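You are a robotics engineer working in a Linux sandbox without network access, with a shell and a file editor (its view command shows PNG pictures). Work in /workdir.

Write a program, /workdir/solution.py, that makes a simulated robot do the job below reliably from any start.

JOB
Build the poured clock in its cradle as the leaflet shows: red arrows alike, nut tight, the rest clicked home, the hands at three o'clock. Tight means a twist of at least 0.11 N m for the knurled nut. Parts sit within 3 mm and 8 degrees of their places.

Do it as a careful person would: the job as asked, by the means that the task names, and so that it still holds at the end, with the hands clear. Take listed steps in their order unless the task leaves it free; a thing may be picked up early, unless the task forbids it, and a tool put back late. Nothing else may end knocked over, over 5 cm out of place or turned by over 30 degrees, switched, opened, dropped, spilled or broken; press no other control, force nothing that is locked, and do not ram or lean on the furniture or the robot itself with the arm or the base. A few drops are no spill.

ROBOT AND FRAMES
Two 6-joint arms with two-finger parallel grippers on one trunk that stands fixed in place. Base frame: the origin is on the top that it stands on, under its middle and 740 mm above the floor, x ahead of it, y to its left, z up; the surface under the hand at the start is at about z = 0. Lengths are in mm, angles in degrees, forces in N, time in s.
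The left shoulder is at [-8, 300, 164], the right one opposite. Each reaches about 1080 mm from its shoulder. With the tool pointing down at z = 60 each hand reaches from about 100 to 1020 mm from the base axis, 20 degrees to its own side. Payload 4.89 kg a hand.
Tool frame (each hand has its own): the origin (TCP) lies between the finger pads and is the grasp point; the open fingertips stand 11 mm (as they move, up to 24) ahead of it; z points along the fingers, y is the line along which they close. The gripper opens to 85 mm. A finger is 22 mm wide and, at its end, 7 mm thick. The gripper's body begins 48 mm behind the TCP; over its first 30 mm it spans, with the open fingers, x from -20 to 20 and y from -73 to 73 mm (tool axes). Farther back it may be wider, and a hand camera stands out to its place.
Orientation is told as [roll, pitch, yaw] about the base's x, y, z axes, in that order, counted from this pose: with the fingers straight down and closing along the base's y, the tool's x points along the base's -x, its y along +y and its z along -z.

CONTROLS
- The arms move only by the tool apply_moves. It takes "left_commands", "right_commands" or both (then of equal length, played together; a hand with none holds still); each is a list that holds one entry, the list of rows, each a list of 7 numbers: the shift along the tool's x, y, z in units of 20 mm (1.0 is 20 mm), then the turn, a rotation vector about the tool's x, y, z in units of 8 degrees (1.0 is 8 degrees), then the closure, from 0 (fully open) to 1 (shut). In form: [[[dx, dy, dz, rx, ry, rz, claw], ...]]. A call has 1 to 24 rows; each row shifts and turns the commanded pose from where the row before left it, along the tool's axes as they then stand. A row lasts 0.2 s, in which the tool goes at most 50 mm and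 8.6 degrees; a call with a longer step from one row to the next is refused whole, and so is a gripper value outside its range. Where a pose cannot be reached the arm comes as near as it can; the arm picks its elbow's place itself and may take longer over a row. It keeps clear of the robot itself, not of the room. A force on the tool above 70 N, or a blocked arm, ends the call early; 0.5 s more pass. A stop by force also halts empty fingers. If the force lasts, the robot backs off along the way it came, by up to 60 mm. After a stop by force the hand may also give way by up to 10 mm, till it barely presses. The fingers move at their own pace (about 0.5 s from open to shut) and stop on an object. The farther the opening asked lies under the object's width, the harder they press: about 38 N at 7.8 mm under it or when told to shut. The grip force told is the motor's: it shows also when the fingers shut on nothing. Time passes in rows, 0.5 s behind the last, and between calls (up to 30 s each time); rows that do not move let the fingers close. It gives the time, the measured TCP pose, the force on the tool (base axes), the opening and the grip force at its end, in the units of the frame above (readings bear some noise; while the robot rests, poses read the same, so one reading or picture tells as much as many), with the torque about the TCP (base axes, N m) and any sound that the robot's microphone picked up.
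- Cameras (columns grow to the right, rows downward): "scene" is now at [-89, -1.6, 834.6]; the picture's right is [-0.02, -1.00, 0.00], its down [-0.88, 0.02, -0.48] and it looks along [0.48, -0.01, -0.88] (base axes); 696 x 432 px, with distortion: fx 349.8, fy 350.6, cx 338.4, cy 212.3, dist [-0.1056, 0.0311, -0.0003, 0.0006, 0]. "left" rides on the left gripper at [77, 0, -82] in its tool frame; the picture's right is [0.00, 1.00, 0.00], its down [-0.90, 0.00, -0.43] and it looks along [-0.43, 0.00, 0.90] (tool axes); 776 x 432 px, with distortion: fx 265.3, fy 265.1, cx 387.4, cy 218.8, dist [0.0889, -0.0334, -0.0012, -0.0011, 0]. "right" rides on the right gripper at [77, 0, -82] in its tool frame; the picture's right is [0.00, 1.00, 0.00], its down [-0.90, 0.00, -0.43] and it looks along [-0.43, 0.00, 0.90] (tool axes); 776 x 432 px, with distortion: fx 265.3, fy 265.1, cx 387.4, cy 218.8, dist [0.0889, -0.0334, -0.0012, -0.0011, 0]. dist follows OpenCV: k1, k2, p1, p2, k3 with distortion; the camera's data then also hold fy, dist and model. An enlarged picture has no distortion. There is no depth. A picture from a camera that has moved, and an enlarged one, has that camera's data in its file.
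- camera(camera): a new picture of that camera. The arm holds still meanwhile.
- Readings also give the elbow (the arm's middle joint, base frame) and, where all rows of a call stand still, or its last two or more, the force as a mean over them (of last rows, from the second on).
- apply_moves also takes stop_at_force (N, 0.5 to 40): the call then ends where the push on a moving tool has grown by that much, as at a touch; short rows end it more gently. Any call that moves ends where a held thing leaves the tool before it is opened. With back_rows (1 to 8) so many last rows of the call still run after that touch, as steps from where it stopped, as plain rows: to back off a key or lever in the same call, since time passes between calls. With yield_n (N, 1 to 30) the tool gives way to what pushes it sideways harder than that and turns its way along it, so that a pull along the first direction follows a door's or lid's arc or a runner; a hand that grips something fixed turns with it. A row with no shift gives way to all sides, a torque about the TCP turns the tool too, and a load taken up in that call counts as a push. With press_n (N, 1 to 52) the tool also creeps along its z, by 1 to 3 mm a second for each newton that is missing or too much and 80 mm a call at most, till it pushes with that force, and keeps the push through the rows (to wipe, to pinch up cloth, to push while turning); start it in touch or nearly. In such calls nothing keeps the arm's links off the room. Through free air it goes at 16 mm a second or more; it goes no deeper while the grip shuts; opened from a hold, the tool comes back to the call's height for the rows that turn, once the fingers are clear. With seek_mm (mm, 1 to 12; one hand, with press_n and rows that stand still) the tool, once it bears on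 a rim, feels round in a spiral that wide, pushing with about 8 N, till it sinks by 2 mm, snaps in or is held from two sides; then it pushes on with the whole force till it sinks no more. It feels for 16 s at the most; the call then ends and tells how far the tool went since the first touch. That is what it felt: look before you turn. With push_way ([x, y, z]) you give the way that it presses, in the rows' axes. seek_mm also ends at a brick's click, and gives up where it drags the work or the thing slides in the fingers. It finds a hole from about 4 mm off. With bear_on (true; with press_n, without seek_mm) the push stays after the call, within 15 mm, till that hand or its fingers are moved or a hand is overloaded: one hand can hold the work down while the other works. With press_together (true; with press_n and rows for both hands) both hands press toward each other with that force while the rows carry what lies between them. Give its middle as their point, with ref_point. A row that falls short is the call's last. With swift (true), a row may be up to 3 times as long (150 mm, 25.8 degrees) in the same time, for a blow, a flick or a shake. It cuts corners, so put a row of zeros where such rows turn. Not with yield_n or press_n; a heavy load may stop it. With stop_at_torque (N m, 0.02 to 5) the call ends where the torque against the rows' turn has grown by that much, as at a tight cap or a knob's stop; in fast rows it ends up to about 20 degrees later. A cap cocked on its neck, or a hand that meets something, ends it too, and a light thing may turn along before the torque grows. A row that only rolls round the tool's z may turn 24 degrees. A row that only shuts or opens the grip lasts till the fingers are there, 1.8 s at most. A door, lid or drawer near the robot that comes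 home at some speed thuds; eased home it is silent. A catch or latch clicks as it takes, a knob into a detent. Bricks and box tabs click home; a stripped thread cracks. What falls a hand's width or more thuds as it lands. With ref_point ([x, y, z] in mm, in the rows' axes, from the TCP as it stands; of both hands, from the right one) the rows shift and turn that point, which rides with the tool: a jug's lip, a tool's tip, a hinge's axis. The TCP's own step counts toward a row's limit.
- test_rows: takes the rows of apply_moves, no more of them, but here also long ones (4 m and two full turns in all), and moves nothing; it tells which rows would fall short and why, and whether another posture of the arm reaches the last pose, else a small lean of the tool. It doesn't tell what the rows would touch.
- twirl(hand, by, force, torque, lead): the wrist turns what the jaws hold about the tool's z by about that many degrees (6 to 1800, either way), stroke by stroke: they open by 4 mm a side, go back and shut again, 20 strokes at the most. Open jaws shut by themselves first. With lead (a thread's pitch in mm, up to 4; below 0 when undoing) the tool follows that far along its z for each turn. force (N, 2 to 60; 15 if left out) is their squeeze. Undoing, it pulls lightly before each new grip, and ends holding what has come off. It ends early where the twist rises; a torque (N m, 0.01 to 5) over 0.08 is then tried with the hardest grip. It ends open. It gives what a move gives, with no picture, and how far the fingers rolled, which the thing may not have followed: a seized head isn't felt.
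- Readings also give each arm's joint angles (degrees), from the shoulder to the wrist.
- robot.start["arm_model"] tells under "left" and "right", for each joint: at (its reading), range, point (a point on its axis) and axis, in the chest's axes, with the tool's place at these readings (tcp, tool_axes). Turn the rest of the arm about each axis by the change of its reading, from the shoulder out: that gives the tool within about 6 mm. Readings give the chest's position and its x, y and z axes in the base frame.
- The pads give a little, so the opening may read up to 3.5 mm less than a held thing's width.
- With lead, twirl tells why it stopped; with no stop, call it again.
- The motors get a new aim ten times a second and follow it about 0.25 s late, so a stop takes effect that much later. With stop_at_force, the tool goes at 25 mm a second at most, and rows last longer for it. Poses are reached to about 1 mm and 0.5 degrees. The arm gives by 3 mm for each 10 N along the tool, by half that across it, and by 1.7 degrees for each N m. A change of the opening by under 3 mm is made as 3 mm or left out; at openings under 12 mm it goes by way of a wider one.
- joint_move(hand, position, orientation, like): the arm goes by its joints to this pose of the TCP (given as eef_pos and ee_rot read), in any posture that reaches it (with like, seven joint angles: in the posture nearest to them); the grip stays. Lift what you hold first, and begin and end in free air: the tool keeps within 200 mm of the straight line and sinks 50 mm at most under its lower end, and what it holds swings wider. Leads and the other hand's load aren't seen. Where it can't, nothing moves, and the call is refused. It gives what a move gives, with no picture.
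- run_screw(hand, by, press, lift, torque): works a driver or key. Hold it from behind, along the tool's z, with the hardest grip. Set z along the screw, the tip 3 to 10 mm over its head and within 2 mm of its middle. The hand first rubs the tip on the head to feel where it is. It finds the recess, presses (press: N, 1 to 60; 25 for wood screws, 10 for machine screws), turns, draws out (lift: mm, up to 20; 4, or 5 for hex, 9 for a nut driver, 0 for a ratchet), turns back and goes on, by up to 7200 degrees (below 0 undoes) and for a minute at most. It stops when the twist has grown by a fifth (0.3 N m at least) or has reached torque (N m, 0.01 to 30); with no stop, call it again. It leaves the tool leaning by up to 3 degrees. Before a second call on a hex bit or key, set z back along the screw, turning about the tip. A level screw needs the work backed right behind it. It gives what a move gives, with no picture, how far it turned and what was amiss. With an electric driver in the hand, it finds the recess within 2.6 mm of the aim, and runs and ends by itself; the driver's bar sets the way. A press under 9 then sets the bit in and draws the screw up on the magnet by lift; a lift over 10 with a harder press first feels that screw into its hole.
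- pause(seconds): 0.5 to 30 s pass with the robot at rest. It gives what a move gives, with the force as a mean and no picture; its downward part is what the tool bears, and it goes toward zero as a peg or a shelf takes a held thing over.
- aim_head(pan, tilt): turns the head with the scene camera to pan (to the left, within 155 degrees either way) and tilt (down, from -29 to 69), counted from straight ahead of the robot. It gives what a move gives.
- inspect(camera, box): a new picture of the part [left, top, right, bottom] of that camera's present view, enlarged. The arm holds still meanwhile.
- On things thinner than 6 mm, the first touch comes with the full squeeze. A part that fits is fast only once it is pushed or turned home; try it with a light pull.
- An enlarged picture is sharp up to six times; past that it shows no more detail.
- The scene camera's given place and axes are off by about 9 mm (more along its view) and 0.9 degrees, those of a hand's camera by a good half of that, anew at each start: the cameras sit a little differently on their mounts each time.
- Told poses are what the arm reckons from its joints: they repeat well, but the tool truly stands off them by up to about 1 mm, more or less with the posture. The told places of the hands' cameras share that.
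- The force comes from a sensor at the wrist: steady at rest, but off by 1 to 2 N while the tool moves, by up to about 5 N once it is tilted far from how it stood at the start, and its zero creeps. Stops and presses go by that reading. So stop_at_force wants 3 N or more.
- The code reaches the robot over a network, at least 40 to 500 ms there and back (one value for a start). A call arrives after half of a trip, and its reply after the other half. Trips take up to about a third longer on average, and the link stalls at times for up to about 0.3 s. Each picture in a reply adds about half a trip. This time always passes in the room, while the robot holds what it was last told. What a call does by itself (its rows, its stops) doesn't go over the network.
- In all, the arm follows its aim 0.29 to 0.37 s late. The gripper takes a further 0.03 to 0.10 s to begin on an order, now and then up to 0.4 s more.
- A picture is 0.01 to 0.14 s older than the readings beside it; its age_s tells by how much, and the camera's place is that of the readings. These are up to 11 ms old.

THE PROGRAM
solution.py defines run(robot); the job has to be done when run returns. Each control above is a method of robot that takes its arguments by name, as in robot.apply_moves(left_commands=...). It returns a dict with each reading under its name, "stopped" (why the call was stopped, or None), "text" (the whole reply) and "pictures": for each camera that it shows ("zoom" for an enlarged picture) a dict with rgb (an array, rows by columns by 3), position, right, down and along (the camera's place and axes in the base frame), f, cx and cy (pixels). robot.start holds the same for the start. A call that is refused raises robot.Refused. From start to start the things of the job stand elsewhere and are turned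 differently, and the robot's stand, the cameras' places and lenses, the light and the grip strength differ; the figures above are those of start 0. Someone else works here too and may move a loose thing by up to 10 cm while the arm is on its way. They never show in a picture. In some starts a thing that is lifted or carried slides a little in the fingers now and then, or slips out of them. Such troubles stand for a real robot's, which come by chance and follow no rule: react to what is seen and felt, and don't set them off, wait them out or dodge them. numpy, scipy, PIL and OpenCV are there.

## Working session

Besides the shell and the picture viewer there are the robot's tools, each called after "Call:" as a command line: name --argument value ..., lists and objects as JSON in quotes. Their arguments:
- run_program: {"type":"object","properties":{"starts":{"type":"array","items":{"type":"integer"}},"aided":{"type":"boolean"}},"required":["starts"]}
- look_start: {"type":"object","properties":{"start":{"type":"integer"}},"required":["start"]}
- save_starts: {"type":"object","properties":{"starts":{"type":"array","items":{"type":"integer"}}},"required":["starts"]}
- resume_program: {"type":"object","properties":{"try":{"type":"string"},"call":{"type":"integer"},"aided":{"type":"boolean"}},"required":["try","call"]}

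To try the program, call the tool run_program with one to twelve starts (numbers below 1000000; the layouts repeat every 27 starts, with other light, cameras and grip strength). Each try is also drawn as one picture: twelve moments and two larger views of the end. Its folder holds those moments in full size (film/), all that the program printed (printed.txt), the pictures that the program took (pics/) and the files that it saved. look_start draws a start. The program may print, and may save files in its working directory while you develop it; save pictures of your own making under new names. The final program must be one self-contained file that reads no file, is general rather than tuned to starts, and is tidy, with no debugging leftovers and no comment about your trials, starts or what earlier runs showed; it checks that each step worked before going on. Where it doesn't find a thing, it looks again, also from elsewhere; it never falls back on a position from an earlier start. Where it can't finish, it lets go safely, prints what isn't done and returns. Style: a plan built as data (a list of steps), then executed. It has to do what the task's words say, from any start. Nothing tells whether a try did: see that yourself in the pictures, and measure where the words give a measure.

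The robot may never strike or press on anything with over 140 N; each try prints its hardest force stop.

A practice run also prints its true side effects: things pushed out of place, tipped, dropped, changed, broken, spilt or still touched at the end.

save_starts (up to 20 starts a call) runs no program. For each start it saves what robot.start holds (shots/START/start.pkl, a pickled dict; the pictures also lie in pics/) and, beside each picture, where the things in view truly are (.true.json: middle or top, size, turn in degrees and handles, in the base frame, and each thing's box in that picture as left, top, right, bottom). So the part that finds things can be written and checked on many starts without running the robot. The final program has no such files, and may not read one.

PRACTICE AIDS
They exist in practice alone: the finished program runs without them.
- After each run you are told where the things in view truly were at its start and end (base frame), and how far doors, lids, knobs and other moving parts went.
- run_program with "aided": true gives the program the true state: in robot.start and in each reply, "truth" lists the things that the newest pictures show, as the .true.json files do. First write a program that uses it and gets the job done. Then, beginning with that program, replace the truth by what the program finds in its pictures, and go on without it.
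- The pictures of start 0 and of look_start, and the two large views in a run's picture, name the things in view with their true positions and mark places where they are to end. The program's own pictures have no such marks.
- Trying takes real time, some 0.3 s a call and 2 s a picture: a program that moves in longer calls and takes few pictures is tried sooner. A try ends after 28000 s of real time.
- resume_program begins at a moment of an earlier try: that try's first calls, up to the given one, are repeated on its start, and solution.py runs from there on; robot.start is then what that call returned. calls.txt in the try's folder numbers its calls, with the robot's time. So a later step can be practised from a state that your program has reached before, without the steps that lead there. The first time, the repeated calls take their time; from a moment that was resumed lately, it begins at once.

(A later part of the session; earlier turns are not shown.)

View /workdir/tmp/a.png

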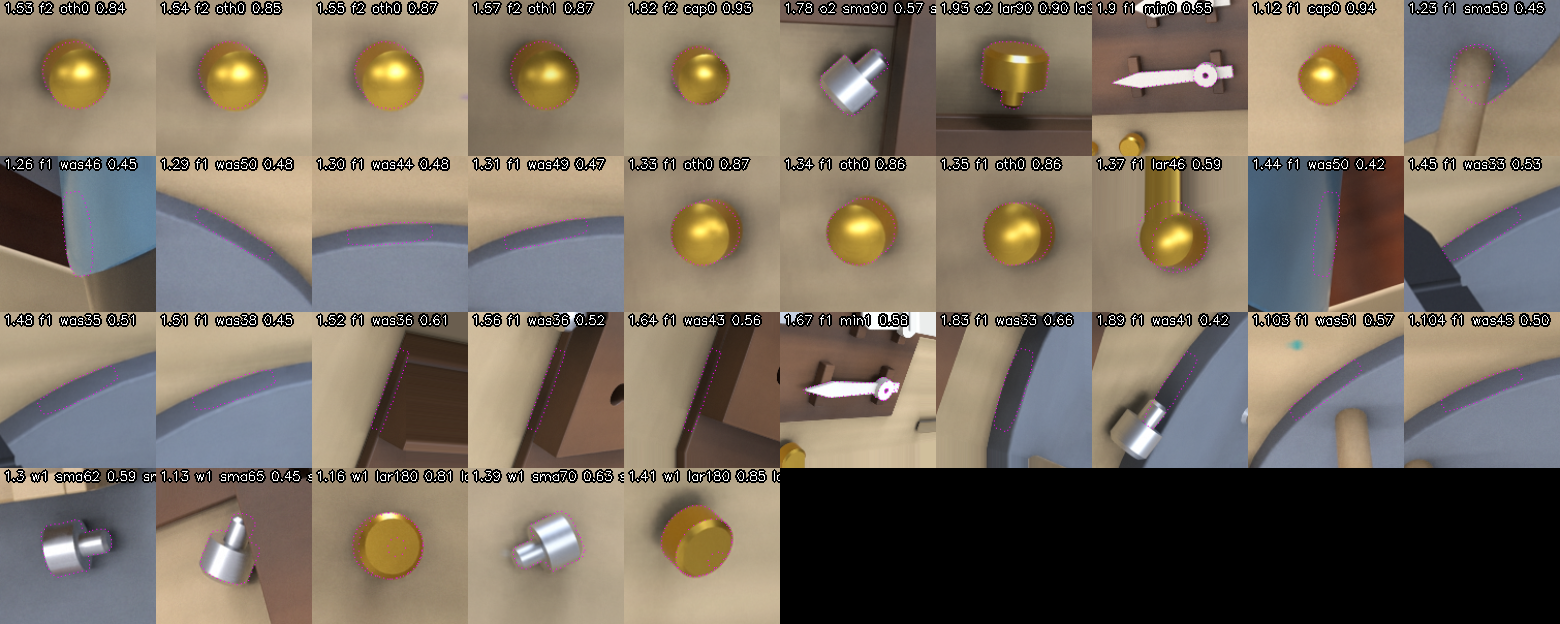

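```bash
cd /workdir && wc -l src/* dev/* && cat src/00_head.py src/05_const.py src/10_geom.py src/15_arm.py
```

```text
    24 src/00_head.py
    16 src/05_const.py
   113 src/10_geom.py
    63 src/15_arm.py
    66 src/20_parts.py
   134 src/25_room.py
    38 src/26_hand.py
    66 src/30_view.py
    79 src/32_fit.py
   151 src/33_outline.py
    97 src/34_find.py
   165 src/35_spot.py
   165 src/40_rig.py
   175 src/45_scout.py
     5 dev/build.sh
    63 dev/data.py
    17 dev/e1.py
    22 dev/e10.py
    13 dev/e11.py
    36 dev/e12.py
    38 dev/e13.py
    27 dev/e14.py
    13 dev/e15.py
    39 dev/e2.py
    32 dev/e3.py
    14 dev/e4.py
    31 dev/e5.py
    56 dev/e6.py
    19 dev/e7.py
    34 dev/e8.py
    28 dev/e9.py
    40 dev/fit_test.py
    47 dev/id_test.py
     3 dev/lg.sh
    56 dev/lib0.py
    14 dev/mont.py
    35 dev/proxy.py
     7 dev/snaps.py
    13 dev/spy.py
    18 dev/vis0.py
    53 dev/x0.py
  2125 total
"""Builds the poured clock in its cradle with two arms and their hand cameras.

Lengths are in mm, angles in degrees, forces in N; positions are in the base frame unless told otherwise.
"""
import re
from dataclasses import dataclass, field, replace
from functools import lru_cache
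from itertools import product

import cv2
import numpy as np
from scipy.optimize import least_squares
from scipy.spatial.transform import Rotation

HANDS = ("left", "right")
OTHER = {"left": "right", "right": "left"}
SIDE = {"left": 1.0, "right": -1.0}
UP = np.array([0.0, 0.0, 1.0])


class Trouble(Exception):
    """Something did not work; the step may be tried again."""


FULL_GAP = 85.2
TRAVEL_HEIGHT = 145.0

RACK_TOP = 14.0
RACK_HOLE_RADIUS = 3.8
RACK_HOLES = np.array([(x, y, 0.0) for x in (-40, 0, 40) for y in (-60, -20, 20, 60)])


PEG = 7.0
FACE_RADIUS, FACE_THICKNESS, FACE_TOP = 100.0, 9.0, 69.0
RING_RADIUS, SOCKET_RADIUS = 5.7, 3.2
SOCKETS = 80.0 * np.array([(np.cos(a), -np.sin(a), 0.0) for a in np.radians(np.arange(0, 360, 30))])


PLATE_RADIUS, PLATE_TOP, NEST_FLOOR = 103.8, 9.0, 44.0
PAD = 22.0
# ---------------------------------------------------------------- geometry

def vec(*values):
    return np.array(values, float)


def norm(v):
    return float(np.linalg.norm(v))


def unit(v):
    return np.asarray(v, float) / np.linalg.norm(v)


def at_height(p, z):
    return vec(p[0], p[1], z)


def apart(a, b):
    """Distance as seen from above."""
    return float(np.hypot(a[0] - b[0], a[1] - b[1]))


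def heading(angle):
    return vec(np.cos(np.radians(angle)), np.sin(np.radians(angle)), 0.0)


def bearing(v):
    return float(np.degrees(np.arctan2(v[1], v[0])))


def wrap(angle, period=360.0):
    return (angle + period / 2) % period - period / 2


def turn(axis, angle):
    return Rotation.from_rotvec(unit(axis) * np.radians(angle)).as_matrix()


def turn_between(a, b):
    """The rotation vector (degrees, in the axes of a) that takes frame a to frame b."""
    return Rotation.from_matrix(a.T @ b).as_rotvec(degrees=True)


def angle_about(axis, a, b):
    a, b = a - axis * (a @ axis), b - axis * (b @ axis)
    return float(np.degrees(np.arctan2(np.cross(a, b) @ axis, a @ b)))


def lean_of(axis):
    """Angle between a direction and straight up."""
    return float(np.degrees(np.arccos(np.clip(axis[2], -1, 1))))


def tool_down(yaw):
    """Tool axes with the fingers straight down and the hand camera looking towards yaw."""
    return turn(UP, yaw) @ np.diag([-1.0, 1.0, -1.0])


def tool_axes(yaw, pitch=0.0):
    """As tool_down, with the gripper's body leaning towards yaw by pitch (away from it if negative)."""
    return turn(heading(yaw + 90), pitch) @ tool_down(yaw)


def lean_and_yaw(axes):
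    """Splits tool axes into a rotation vector that leans the tool and the yaw before leaning."""
    back = -axes[:, 2]
    lean = unit(np.cross(UP, back) + 1e-9 * heading(0)) * lean_of(back)
    return lean, bearing(-Rotation.from_rotvec(-lean, degrees=True).apply(axes[:, 0]))


@dataclass
class Pose:
    p: np.ndarray
    R: np.ndarray

    def to_base(self, local):
        return np.asarray(local, float) @ self.R.T + self.p

    def to_local(self, points):
        return (np.asarray(points, float) - self.p) @ self.R

    def shifted(self, shift):
        return Pose(self.p + shift, self.R)

    def turned(self, rotation, about):
        return Pose(about + rotation @ (self.p - about), rotation @ self.R)

    @property
    def yaw(self):
        return bearing(self.R[:, 0])


def flat_pose(centre, yaw):
    return Pose(np.asarray(centre, float), turn(UP, yaw))


def holding(local, point, axes):
    """The tool pose with these axes that puts a point of the tool on a point of the room."""
    return Pose(point - axes @ local, axes)


def between(start, end, share):
    change = Rotation.from_rotvec(turn_between(start.R, end.R) * share, degrees=True)
    return Pose(start.p + (end.p - start.p) * share, start.R @ change.as_matrix())


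def nearest_on(path, pose):
    """The pose on a path's last stretches that lies nearest to a pose."""
    poses = [between(a, b, share) for a, b in zip(path[-4:], path[-4:][1:]) for share in np.linspace(0, 1, 41)]
    return min(poses, key=lambda on: norm(on.p - pose.p) + norm(turn_between(on.R, pose.R)))


# ---------------------------------------------------------------- arms

class Arm:
    """Kinematics of one arm, in the posture family that it starts in."""

    JOINTS = [0, 1, 3, 4, 5, 6]

    def __init__(self, model, chest):
        self.zero = np.array(model["at"])[self.JOINTS]
        self.range = np.array(model["range"])[self.JOINTS]
        self.points = chest.to_base(np.array(model["point"])[self.JOINTS])
        self.axes = np.array([unit(a) for a in np.array(model["axis"])[self.JOINTS] @ chest.R.T])
        self.tool = Pose(chest.to_base(model["tcp"]), chest.R @ np.array(model["tool_axes"]).T)
        self.base = self.points[0]
        a6, a7 = self.axes[4], self.axes[5]
        along = np.linalg.lstsq(np.stack([a6, -a7], 1), self.points[5] - self.points[4], rcond=None)[0][0]
        self.wrist = self.points[4] + along * a6
        self.wrist_in_tool = self.tool.to_local(self.wrist)
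        self.wrist_offset = along
        self.flip = np.sign(np.cross(self.axes[3], a7) @ a6)

    def solve(self, pose):
        """Joint angles for a tool pose, or None where it is out of reach."""
        a1, a2, a4, a5, a6, a7 = self.axes
        wrist = pose.to_base(self.wrist_in_tool)
        reach, offset = apart(wrist, self.base), (self.wrist - self.base) @ a2
        if reach < abs(offset) + 5:
            return None
        ahead = np.cross(a2, UP)
        now = np.arcsin(offset / reach) - np.arcsin(offset / apart(self.wrist, self.base))
        swing = bearing(wrist - self.base) - bearing(self.wrist - self.base) - np.degrees(now) * np.cross(ahead, a2)[2]
        undo = turn(UP, -swing)
        wrist = self.base + undo @ (wrist - self.base)
        spin = undo @ pose.R @ self.tool.R.T
        cross = np.cross(a5, spin @ a7)
        if norm(cross) < 0.15:
            return None
        new6 = self.flip * unit(cross)
        flat = lambda v: v - a2 * (v @ a2)
        upper, fore = flat(self.points[2] - self.points[1]), flat(self.points[4] - self.points[2])
        goal = flat(wrist - self.wrist_offset * new6 - self.points[1])
        cosine = (goal @ goal - upper @ upper - fore @ fore) / (2 * norm(upper) * norm(fore))
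        if abs(cosine) > 0.995:
            return None
        bend = np.degrees(np.arccos(cosine)) - angle_about(a4, upper, fore)
        lift = angle_about(a2, upper + turn(a4, bend) @ fore, goal)
        pitch = angle_about(a2, a6, new6)
        tip = angle_about(new6, turn(a2, pitch) @ a7, spin @ a7)
        roll = angle_about(spin @ a7, new6, spin @ a6)
        change = vec(swing * a1[2], lift, bend, (pitch - lift - bend) * (a5 @ a2), tip, roll)
        middle = self.range.mean(1)
        return middle + wrap(self.zero + change - middle)

    def room(self, pose):
        """Degrees left to the nearest joint limit; negative where the pose cannot be taken."""
        q = self.solve(pose)
        return -1.0 if q is None else float(np.minimum(q - self.range[:, 0], self.range[:, 1] - q).min())

    def can_take(self, pose):
        """Whether a pose is in reach, with the wrist well away from the arm's own shoulder."""
        return apart(pose.to_base(self.wrist_in_tool), self.base) > 238 and self.room(pose) > 3
```

```bash
cd /workdir && cat src/20_parts.py src/25_room.py src/26_hand.py
```

```text
# ---------------------------------------------------------------- the parts

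def circle(radius, count=36):
    angles = np.linspace(0, 2 * np.pi, count, endpoint=False)
    return radius * np.stack([np.cos(angles), np.sin(angles), np.zeros(count)], 1)


def lathe(*profile):
    return np.concatenate([circle(radius) + z * UP for radius, z in profile])


def slab(top, *edge):
    return np.array([(x, side * y, z) for x, y in edge for side in (-1, 1) for z in (0, top)], float)


@dataclass(eq=False)
class Kind:
    """A kind of part, upright as in the clock: convex pieces, and round edges as (radius, height, side they face)."""

    name: str
    colour: str
    pieces: list
    rims: list
    width: float
    height: float
    tilts: tuple
    symmetry: int = 0
    count: int = 1

    @property
    def points(self):
        return np.concatenate(self.pieces)

    @property
    def middle(self):
        return (self.points.min(0) + self.points.max(0)) / 2

    @property
    def reach(self):
        return float(np.linalg.norm(self.points - self.middle, axis=1).max())


def marker(name, colour, radius, tilts, count):
    pieces = [lathe((radius, 0), (radius, 8.1), (radius - 1.4, 9.5)), lathe((3, 0), (3, -6), (2, -PEG))]
    rims = [(radius - 1.4, 9.5, 1), (radius, 0, -1), (2.5, 0.5 - PEG, -1)]
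    return Kind(name, colour, pieces, rims, 2 * radius, 9.5, tilts, count=count)


def pointer(name, hole, tail, *blade):
    pieces = [lathe((8, 0), (8, 6.5)), slab(2, *blade), slab(2, (-18, tail), (0, tail))]
    return Kind(name, "white", pieces, [(8, 6.5, 1), (hole, 6.5, 1)], 16, 6.5, (0,), symmetry=1)


SMALL = marker("small marker", "silver", 6.5, (90, 0, 180, 60), 8)
LARGE = marker("large marker", "gold", 9.0, (0, 90, 180, 45), 4)
NUT = Kind("nut", "gold", [lathe((9.8, 0), (9.8, 8))], [(4.2, 8, 1), (4.2, 0, -1)], 20, 8, (0, 90))
WASHER = Kind("washer", "silver", [lathe((12, 0), (12, 3))], [(4.2, 3, 1), (12, 3, 1)], 24, 3, (0, 22, 38))
CAP = Kind("cap", "gold", [lathe((6, 0), (6, 6), (5.5, 7.6), (4.2, 8.9), (2.2, 9.7), (0.1, 10))], [(1.8, 0, -1), (6, 0, -1)], 12, 10, (0, 90, 180))
HOUR_HAND = pointer("hour hand", 2.8, 4.0, (0, 3.3), (35, 7.5), (50, 0.6))
MINUTE_HAND = pointer("minute hand", 1.8, 3.6, (0, 3.2), (50, 5.5), (70, 0.8))
MOVEMENT = Kind("movement", "black", [slab(16, (-28, 27), (-27, 28), (27, 28), (28, 27)), lathe((3.9, 16), (3.9, 38)),
                                      lathe((2.6, 38), (2.6, 45)), lathe((1.7, 45), (1.7, 56.5))], [], 56, 16, (0,), symmetry=4)
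STRANGER = Kind("other kit's cap", "gold", [lathe((8, 0), (8, 7), (7.3, 9), (5.6, 10.6), (3, 11.6), (0.1, 12))], [], 16, 12, (0,))
SMALL_KINDS = [SMALL, LARGE, NUT, WASHER, CAP, STRANGER]


# ---------------------------------------------------------------- the room

@dataclass
class Solid:
    """A prism along its frame's z: a box of these half sizes, widened all round by a radius."""

    pose: Pose
    half: np.ndarray
    radius: float = 0.0

    @classmethod
    def box(cls, frame, *spans):
        spans = np.array(spans, float)
        return cls(Pose(frame.to_base(spans.mean(1)), frame.R), np.ptp(spans, axis=1) / 2)

    @classmethod
    def rod(cls, frame, x, y, radius, *span):
        return replace(cls.box(frame, (x, x), (y, y), span), radius=radius)

    @classmethod
    def round(cls, frame, piece):
        """The solid round a convex piece of a part."""
        low, high = piece.min(0), piece.max(0)
        if len(piece) >= len(circle(1)):
            return cls.rod(frame, 0, 0, high[0], low[2], high[2])
        return cls.box(frame, *zip(low, high))

    @property
    def top(self):
        return self.pose.p[2] + self.half[2]

    @property
    def corners(self):
        corners = np.array(list(product((-1, 1), repeat=3))) * self.half
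        return self.pose.to_base((corners[:, None] + circle(self.radius, 16)).reshape(-1, 3))

    def distance(self, points):
        x, y, z = np.moveaxis(np.abs(self.pose.to_local(points)) - self.half, -1, 0)
        flat = np.hypot(np.maximum(x, 0), np.maximum(y, 0)) + np.minimum(np.maximum(x, y), 0) - self.radius
        return np.hypot(np.maximum(flat, 0), np.maximum(z, 0)) + np.minimum(np.maximum(flat, z), 0)


def clearance(solids, points):
    """For each point, the distance to the nearest solid."""
    least = np.full(np.shape(points)[:-1], 1000.0)
    for solid in solids:
        least = np.minimum(least, solid.distance(points))
    return least


@dataclass(eq=False)
class Thing:
    """A loose part as last seen."""

    kind: Kind
    pose: Pose
    fit: float = 0.0
    sure: bool = False

    @property
    def middle(self):
        return self.pose.to_base(self.kind.middle)

    @property
    def tilt(self):
        return lean_of(self.pose.R[:, 2])

    @property
    def foot(self):
        return float(self.pose.to_base(self.kind.points)[:, 2].min())

    @property
    def solids(self):
        return [Solid.round(self.pose, piece) for piece in self.kind.pieces]


class Room:
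    """What stands on the table: floors that parts may lie on, walls that they may not, and the parts."""

    def __init__(self, rack, cradle, arms):
        rack, here = Pose(at_height(rack.p, 0), rack.R), flat_pose(np.zeros(3), 0)
        self.rack, self.cradle = rack, cradle
        self.face = None
        self.things = []
        self.table = Solid.box(here, (-2000, 2000), (-2000, 2000), (-50, 0))
        self.bars = [Solid.box(rack, (x - 14, x + 14), (y - 4, y + 4), (0, 12))
                     for x, y in ((95, 50), (95, 8), (145, 50), (145, -9.5), (95, -55))]
        self.stands = [Solid.box(rack, (-60, 60), (-80, 80), (0, RACK_TOP)), Solid.box(rack, (60, 170), (-75, 75), (0, 4)),
                       Solid.box(rack, (-60, 0), (-175, -80), (0, 4)), Solid.rod(cradle, 0, 0, PLATE_RADIUS, 0, PLATE_TOP)]
        self.leaflet = Solid.box(Pose(cradle.to_base(vec(188, 0, 0)), cradle.R @ turn(heading(90), 36)),
                                 (0, 200), (-330, 330), (0, 330))
        self.robot = [Solid.rod(here, 0, 0, 52, 0, 900)] + [Solid.rod(here, *arm.base[:2], 77, 0, 200) for arm in arms]
        self.cradle_parts = ([Solid.box(cradle, (-34, 34), (-34, 34), (0, 50))]
                             + [Solid.rod(cradle, *89 * heading(angle)[:2], 5, 0, 60) for angle in range(-15, 345, 60)]
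                             + [Solid.rod(cradle, -30, y, 3.5, 0, 12) for y in (-62, 62)])
        self.arrow = Solid.box(cradle, (75, 101), (-10, 10), (PLATE_TOP, PLATE_TOP))
        self.built = []

    @property
    def floors(self):
        """Highest first."""
        return sorted([self.table, *self.stands, *self.bars], key=lambda solid: -solid.top)

    @property
    def walls(self):
        face = [Solid.rod(self.face, 0, 0, FACE_RADIUS, -FACE_THICKNESS, 0), Solid.rod(self.face, 0, 0, 50, -70, 0)] if self.face else []
        return [self.leaflet, *self.robot, *self.cradle_parts, *face, *self.built]

    @property
    def tall(self):
        return [self.leaflet]

    def within(self, point):
        """Whether a point lies in the part of the table where the job's parts can be."""
        x, y, _ = self.cradle.to_local(point)
        return point[0] > -90 and x < 260 and -600 < y < 480

    def add(self, thing):
        self.things = [other for other in self.things if norm(other.middle - thing.middle) > 8] + [thing]
        return thing

    def obstacles(self, but=None):
        return self.floors + self.walls + [solid for thing in self.things if thing is not but for solid in thing.solids]

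    def level(self, point):
        """The height of the highest floor under a point."""
        return next(floor.top for floor in self.floors if floor.distance(at_height(point, floor.top - 0.5)) <= 0)

    def hides(self, view, point):
        """Whether a wall is in the line of sight to a point."""
        sight = point + unit(view.camera.p - point) * np.arange(0, 200, 3)[:, None]
        return clearance(self.walls, sight).min() < 1.5


def tip_ahead(gap):
    """How far the fingertips stand ahead of the TCP; they swing on links 57.5 mm long."""
    return float(np.sqrt(57.5 ** 2 - (gap / 2 - 5.7) ** 2) - 33)


def fingers(gap):
    """Boxes round both fingers as spans along the tool's axes."""
    tip, inner = tip_ahead(gap), gap / 2
    sections = [(PAD / 2, 7, 0, 7), (PAD / 2, 12.5, 7, 30), (14, 21, 30, 38), (20, 31, 38, 57)]
    return [((-width, width), sorted((side * inner, side * (inner + thickness))), (tip - back, tip - front))
            for width, thickness, front, back in sections for side in (-1, 1)]


def body(gap):
    """Boxes round the rest of the gripper, its camera and the wrist."""
    links = 63 + 10 * gap / FULL_GAP
    return [((-20, 20), sorted((side * 12, side * (gap / 2 + 40))), (-48, min(tip_ahead(gap) - 57, -40))) for side in (-1, 1)] + [
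        ((-20, 20), (-links, links), (-95, -48)), ((-40, 40), (-42, 42), (-160, -75)), ((-58, -35), (-25, 25), (-118, -73)),
        ((35, 100), (-23, 23), (-125, -74)), ((-50, 50), (-50, 50), (-290, -160))]


def skin(boxes, spacing):
    """Points all over the surface of boxes."""
    points = []
    for spans in boxes:
        grid = np.stack(np.meshgrid(*[np.linspace(a, b, int((b - a) / spacing) + 2) for a, b in spans]), -1)
        outer = np.ones(grid.shape[:3], bool)
        outer[1:-1, 1:-1, 1:-1] = False
        points.append(grid[outer])
    return np.concatenate(points)


@lru_cache(maxsize=None)
def hand_skin(gap, spacing):
    """Points all over a hand, closer together on the fingers."""
    return np.concatenate([skin(fingers(gap), spacing), skin(body(gap), 3 * spacing)])
```

```bash
cd /workdir && cat src/30_view.py src/32_fit.py src/33_outline.py
```

```text
# ---------------------------------------------------------------- pictures

@dataclass
class View:
    """A picture with its camera; the camera's axes are right, down and along."""

    rgb: np.ndarray
    camera: Pose
    focal: np.ndarray
    centre: np.ndarray
    dist: np.ndarray

    @classmethod
    def of(cls, picture):
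        axes = Rotation.from_matrix(np.array([picture[k] for k in ("right", "down", "along")]).T).as_matrix()
        return cls(np.asarray(picture["rgb"]), Pose(np.array(picture["position"], float), axes),
                   vec(picture["f"], picture.get("fy", picture["f"])), vec(picture["cx"], picture["cy"]),
                   np.array(picture.get("dist", np.zeros(5)), float))

    def mounted(self, correction):
        return replace(self, camera=Pose(self.camera.to_base(correction.p), self.camera.R @ correction.R))

    def project(self, points):
        local = self.camera.to_local(points)
        depth = np.maximum(local[..., 2], 1e-3)
        x, y = local[..., 0] / depth, local[..., 1] / depth
        if self.dist.any():
            k1, k2, p1, p2, k3 = self.dist
            r = np.minimum(x * x + y * y, 3.0)
            gain = 1 + r * (k1 + r * (k2 + r * k3))
            x, y = x * gain + 2 * p1 * x * y + p2 * (r + 2 * x * x), y * gain + p1 * (r + 2 * y * y) + 2 * p2 * x * y
        return np.stack([x, y], -1) * self.focal + self.centre

    def shows(self, points, margin=2):
        uv = self.project(points)
        return ((uv >= margin) & (uv <= vec(*self.rgb.shape[1::-1]) - 1 - margin)).all(-1)

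    def on_level(self, point, z):
        """Where the line of sight through a point meets another height."""
        ray = point - self.camera.p
        return self.camera.p + ray * (z - self.camera.p[2]) / ray[..., 2:]

    def sample(self, points):
        uv = self.project(points).astype(np.float32)
        return cv2.remap(self.rgb, uv[..., 0], uv[..., 1], cv2.INTER_LINEAR, borderMode=cv2.BORDER_REPLICATE)


class Plan:
    """A picture redrawn on a plane: rows run along the frame's x, columns along its y."""

    def __init__(self, view, frame, half, step):
        self.frame, self.step = frame, step
        self.half = np.round(np.broadcast_to(half, 2) / step).astype(int)
        rows, cols = np.mgrid[:2 * self.half[0] + 1, :2 * self.half[1] + 1]
        self.points = self.point(rows, cols)
        self.seen = view.shows(self.points)
        self.rgb = view.sample(self.points).astype(np.float32)

    def point(self, row, col):
        x, y = (row - self.half[0]) * self.step, (col - self.half[1]) * self.step
        return self.frame.to_base(np.stack([x, y, np.zeros_like(x)], -1))

    def pixel(self, points):
        return self.frame.to_local(points)[..., :2] / self.step + self.half


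# ---------------------------------------------------------------- measuring in pictures

def shades(rgb):
    """Logarithmic brightness, so that contrast does not depend on the light."""
    return np.log(np.asarray(rgb, np.float32) + 6.0)


def light(rgb):
    """Brightness in proportion to the light, in which blur leaves an edge where it is."""
    return (np.asarray(rgb, np.float32) / 255) ** 2


def tones_of(rgb):
    """Brightness, yellowness and redness, weighted so that a step in each tells about as much."""
    red, green, blue = np.moveaxis(np.log(cv2.GaussianBlur(np.asarray(rgb, np.float32), (0, 0), 0.9) + 25), -1, 0)
    return np.stack([0.3 * (green + blue), 1.5 * (red - blue), 1.5 * (red - green)], -1)


def disc_mean(image, radius, hole=0.0):
    reach = np.arange(-np.ceil(radius), np.ceil(radius) + 1)
    distance = np.hypot(*np.meshgrid(reach, reach))
    kernel = np.clip(radius + 0.5 - distance, 0, 1) * (np.clip(distance - hole + 0.5, 0, 1) if hole else 1)
    return cv2.filter2D(image, -1, (kernel / kernel.sum()).astype(np.float32), borderType=cv2.BORDER_REPLICATE)


def round_edges(plan, image, radius):
    """For each place, how much of a circle round it gets brighter outwards (1 all of it, -1 the reverse)."""
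    image = cv2.GaussianBlur(image, (0, 0), 0.8)
    slopes = np.gradient(image / plan.step)
    length = np.hypot(*slopes) + 0.04
    reach = np.arange(-np.ceil(radius / plan.step) - 2, np.ceil(radius / plan.step) + 3)
    offsets = np.meshgrid(reach, reach, indexing="ij")
    distance = np.hypot(*offsets) + 1e-6
    ring = np.clip(1.2 - np.abs(distance - radius / plan.step), 0, 1)
    return plan.seen * sum(cv2.filter2D(slope / length, -1, (ring * offset / distance / ring.sum()).astype(np.float32))
                           for slope, offset in zip(slopes, offsets))


def match_pattern(plan, response, pattern, yaws):
    """The pose at which a pattern of points gathers most of a response, and the mean that it gathers."""
    best = (-np.inf, None)
    for yaw in yaws:
        total = np.zeros_like(response)
        for dx, dy, _ in pattern @ turn(UP, yaw).T / plan.step:
            total += cv2.warpAffine(response, np.float32([[1, 0, -dy], [0, 1, -dx]]), response.shape[::-1])
        peak = np.unravel_index(total.argmax(), total.shape)
        if total[peak] > best[0]:
            best = (total[peak], Pose(plan.point(*peak), plan.frame.R @ turn(UP, yaw)))
    return best[1], best[0] / len(pattern)


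def fit_circle(view, frame, radius, sign, reach, tone=lambda rgb: light(rgb).mean(-1)):
    """Centre and radius of a circular edge in a frame's plane, and the share of it that shows.

    The tone rises outwards where sign is 1 and falls where it is -1.
    """
    rays = circle(1.0, 48) @ frame.R.T
    centre, share = frame.p, 0.0
    for span in (reach, reach / 2):
        steps = np.linspace(radius - span, radius + span, 41)
        points = centre + rays[:, None] * steps[:, None]
        slope = sign * np.diff(cv2.GaussianBlur(tone(view.sample(points)), (0, 0), 1.5, sigmaY=0.6), axis=1)
        peak = slope.max(1, keepdims=True)
        weight = np.clip(slope - 0.6 * peak, 0, None) * (np.abs(np.arange(40) - slope.argmax(1)[:, None]) < 7) + 1e-9
        found = weight @ (steps[1:] + steps[:-1]) / 2 / weight.sum(1)
        good = view.shows(points).all(1) & (peak[:, 0] > max(0.2 * np.median(peak), 0))
        if good.sum() < 12:
            return centre, radius, 0.0
        terms = np.column_stack([rays @ frame.R[:, :2], np.ones(48)])[good]
        fit = least_squares(lambda x: terms @ x - found[good], vec(0, 0, radius), loss="cauchy", f_scale=reach / 12)
        centre, radius, share = centre + frame.R[:, :2] @ fit.x[:2], fit.x[2], np.sum(np.abs(fit.fun) < reach / 6) / 48
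    return centre, radius, share


def peak_near(plan, response, point, reach):
    near = np.linalg.norm(plan.points - point, axis=-1) < reach
    return plan.points[np.unravel_index(np.where(near, response, -np.inf).argmax(), response.shape)]


class Patch:
    """The part of a picture round a point, redrawn at a set scale (mm a pixel), with the edges in it."""

    def __init__(self, view, point, reach, scale):
        along = unit(point - view.camera.p)
        right = unit(np.cross(view.camera.R[:, 1], along))
        axes = np.stack([right, np.cross(along, right), along], 1)
        half = int(reach / scale)
        x, y = np.meshgrid(*[np.arange(-half, half + 1) * scale] * 2)
        points = Pose(point, axes).to_base(np.stack([x, y, 0 * x], -1))
        focal = norm(point - view.camera.p) / scale
        self.view = View(view.sample(points), Pose(view.camera.p, axes), vec(focal, focal), vec(half, half), np.zeros(5))
        self.scale, self.seen = scale, view.shows(points)
        tones = tones_of(self.view.rgb)
        dy, dx = np.gradient(tones, axis=(0, 1))
        self.tensor = np.stack([dx * dx, dx * dy, dy * dy], -1).sum(2) * self.seen[..., None]
        self.floor = 0.012 + 2.5 * np.sqrt(np.median(self.tensor[..., 0] + self.tensor[..., 2]))
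        self.gold = float(np.mean(tones[np.hypot(x, y) < 7, 1] > 0.85))
        self.figure = self.unlike_ground(tones, np.hypot(x, y) / reach)

    @staticmethod
    def unlike_ground(tones, radius):
        """From 0 to 1: how much each pixel differs from the colours round the patch's rim, shade apart."""
        ground = tones[radius > 0.85]
        change = tones[:, :, None] - ground[::len(ground) // 80]
        change[..., 0] = np.maximum(change[..., 0], 0) + np.maximum(-change[..., 0] - 0.4, 0)
        distance = np.sqrt(np.partition(np.einsum("...i,...i", change, change), 3, axis=-1)[..., 3])
        return np.clip(distance / max(0.8 * np.percentile(distance[radius < 0.6], 85), 0.08), 0, 1).astype(np.float32)

    @staticmethod
    def at(image, pixels):
        pixels = pixels.astype(np.float32)
        return cv2.remap(image, pixels[..., 0], pixels[..., 1], cv2.INTER_LINEAR)

    def edge(self, pixels, normals):
        """How strong an edge runs across the normals at these pixels."""
        xx, xy, yy = np.moveaxis(self.at(self.tensor, pixels), -1, 0)
        x, y = normals[:, 0, None], normals[:, 1, None]
        across = np.maximum(xx * x * x + 2 * xy * x * y + yy * y * y, 0)
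        return np.maximum(np.sqrt(across) - 1.2 * np.sqrt(np.maximum(xx + yy - across, 0)), 0)

    def contrast(self, pixels, normals):
        """From -1 to 1: whether the figure lies inside these pixels and the ground outside."""
        step = normals[:, None] * (0.35 / self.scale + 1.5)
        return self.at(self.figure, pixels - step) - self.at(self.figure, pixels + step)

    def support(self, pixels, normals, outer):
        """Up to 1: how well the picture bears out an edge at these pixels."""
        edge = self.edge(pixels, normals)
        edge = edge / (edge + self.floor)
        return np.where(outer[:, None], 0.6 * edge + 0.4 * self.contrast(pixels, normals), edge)


def outline(kind, pose, view, spacing):
    """The edges that a camera sees of a part: points in its frame, normals in the picture, which are its outline."""
    hulls, points, normals = [], [], []
    for piece in kind.pieces:
        pixels = view.project(pose.to_base(piece)).astype(np.float32)
        order = cv2.convexHull(pixels, returnPoints=False)[:, 0]
        corners, sides = pixels[order], np.roll(pixels[order], -1, 0) - pixels[order]
        lengths = np.linalg.norm(sides, axis=1) + 1e-6
        outward = sides[:, ::-1] * [1, -1] / lengths[:, None]
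        ends = np.cumsum(lengths)
        at = np.arange(spacing / 2, ends[-1], spacing)
        side = np.searchsorted(ends, at)
        share = ((ends[side] - at) / lengths[side])[:, None]
        hulls.append((outward, (outward * corners).sum(1)))
        points.append(piece[order][side] * share + piece[np.roll(order, -1)][side] * (1 - share))
        normals.append(outward[side])
    for i in range(len(points)):
        pixels = view.project(pose.to_base(points[i]))
        bare = np.ones(len(pixels), bool)
        for outward, limit in hulls[:i] + hulls[i + 1:]:
            bare &= (pixels @ outward.T - limit).max(1) > 0.8
        points[i], normals[i] = points[i][bare], normals[i][bare]
    outer = sum(map(len, points))
    for radius, z, facing in kind.rims:
        if facing * unit(pose.to_local(view.camera.p))[2] > 0.35:
            size = radius * view.focal[0] / norm(pose.p - view.camera.p)
            ring = circle(radius, max(8, int(4 * size / spacing))) + z * UP
            pixels = view.project(pose.to_base(ring))
            sides = np.roll(pixels, -1, 0) - np.roll(pixels, 1, 0)
            points.append(ring)
            normals.append(sides[:, ::-1] * [1, -1] / np.linalg.norm(sides, axis=1, keepdims=True))
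    return np.concatenate(points), np.concatenate(normals), np.arange(sum(map(len, points))) < outer


def resting(kind, tilt, yaw, spot):
    """The pose of a part that is tilted towards yaw and has its middle over a spot of a surface."""
    axes = turn(UP, yaw) @ turn(heading(90), tilt)
    middle = axes @ kind.middle
    return Pose(spot - at_height(middle, (kind.points @ axes.T)[:, 2].min()), axes)


def yaws_of(kind, tilt):
    if tilt % 180:
        return range(0, 360, 15)
    return range(0, 360 // kind.symmetry, 4) if kind.symmetry else [0]


def slide_to_fit(kind, pose, patch, reach):
    """Slides a part over its surface to where its outline fits a patch best; gives the fit and the pose."""
    points, normals, outer = outline(kind, pose, patch.view, 4.0)
    steps = np.arange(-int(reach / patch.scale), int(reach / patch.scale) + 1, 1.5)
    shifts = np.stack(np.meshgrid(steps, steps), -1).reshape(-1, 2)
    scores = patch.support(patch.view.project(pose.to_base(points))[:, None] + shifts, normals, outer).mean(0)
    middle, camera = pose.to_base(kind.middle), patch.view.camera
    aside = camera.R[:, :2] @ shifts[scores.argmax()] * camera.to_local(middle)[2] / patch.view.focal[0]
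    return scores.max(), pose.shifted(patch.view.on_level(middle + aside, middle[2]) - middle)


def refine(kind, pose, patches, slack):
    """Draws a part's outline onto the edges of the patches; slack tells how far (mm, degrees) the pose may be off."""
    middle = pose.to_base(kind.middle)

    def moved(x):
        return pose.turned(Rotation.from_rotvec(x[3:], degrees=True).as_matrix(), middle).shifted(x[:3])

    x = np.zeros(6)
    for reach in (5.0, 3.5, 2.5):
        terms, steps = [], np.arange(-reach, reach + 0.1, 0.5)
        for patch in patches:
            points, normals, outer = outline(kind, moved(x), patch.view, 3.0)
            pixels = patch.view.project(moved(x).to_base(points))
            across = pixels[:, None] + normals[:, None] * steps[:, None]
            strength = patch.edge(across, normals)
            strength[outer] *= np.clip(patch.contrast(across, normals)[outer], 0, 1) + 0.1
            weight = (strength * np.exp(-0.5 * (steps / reach) ** 2)) ** 6 + 1e-30
            best = strength.max(1)
            terms.append((patch.view, points, normals, pixels + normals * (weight @ steps / weight.sum(1))[:, None],
                          best / (best + patch.floor)))

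        def misfit(x):
            now = moved(x)
            edges = np.concatenate([((view.project(now.to_base(points)) - goals) * normals).sum(1) * trust
                                    for view, points, normals, goals, trust in terms])
            return np.concatenate([np.sign(edges) * np.sqrt(0.3 * np.log1p((edges / 0.7) ** 2)), x / slack])

        x = least_squares(misfit, x, max_nfev=6, x_scale=[1, 1, 1, 5, 5, 5]).x
    return fit_of(kind, moved(x), patches), moved(x)


def fit_of(kind, pose, patches):
    scores = []
    for patch in patches:
        points, normals, outer = outline(kind, pose, patch.view, 3.0)
        pixels = patch.view.project(pose.to_base(points))[:, None] + normals[:, None] * vec(-0.7, 0, 0.7)[:, None]
        scores.append(patch.support(pixels, normals, outer).max(1).mean())
    return float(np.mean(scores))
```

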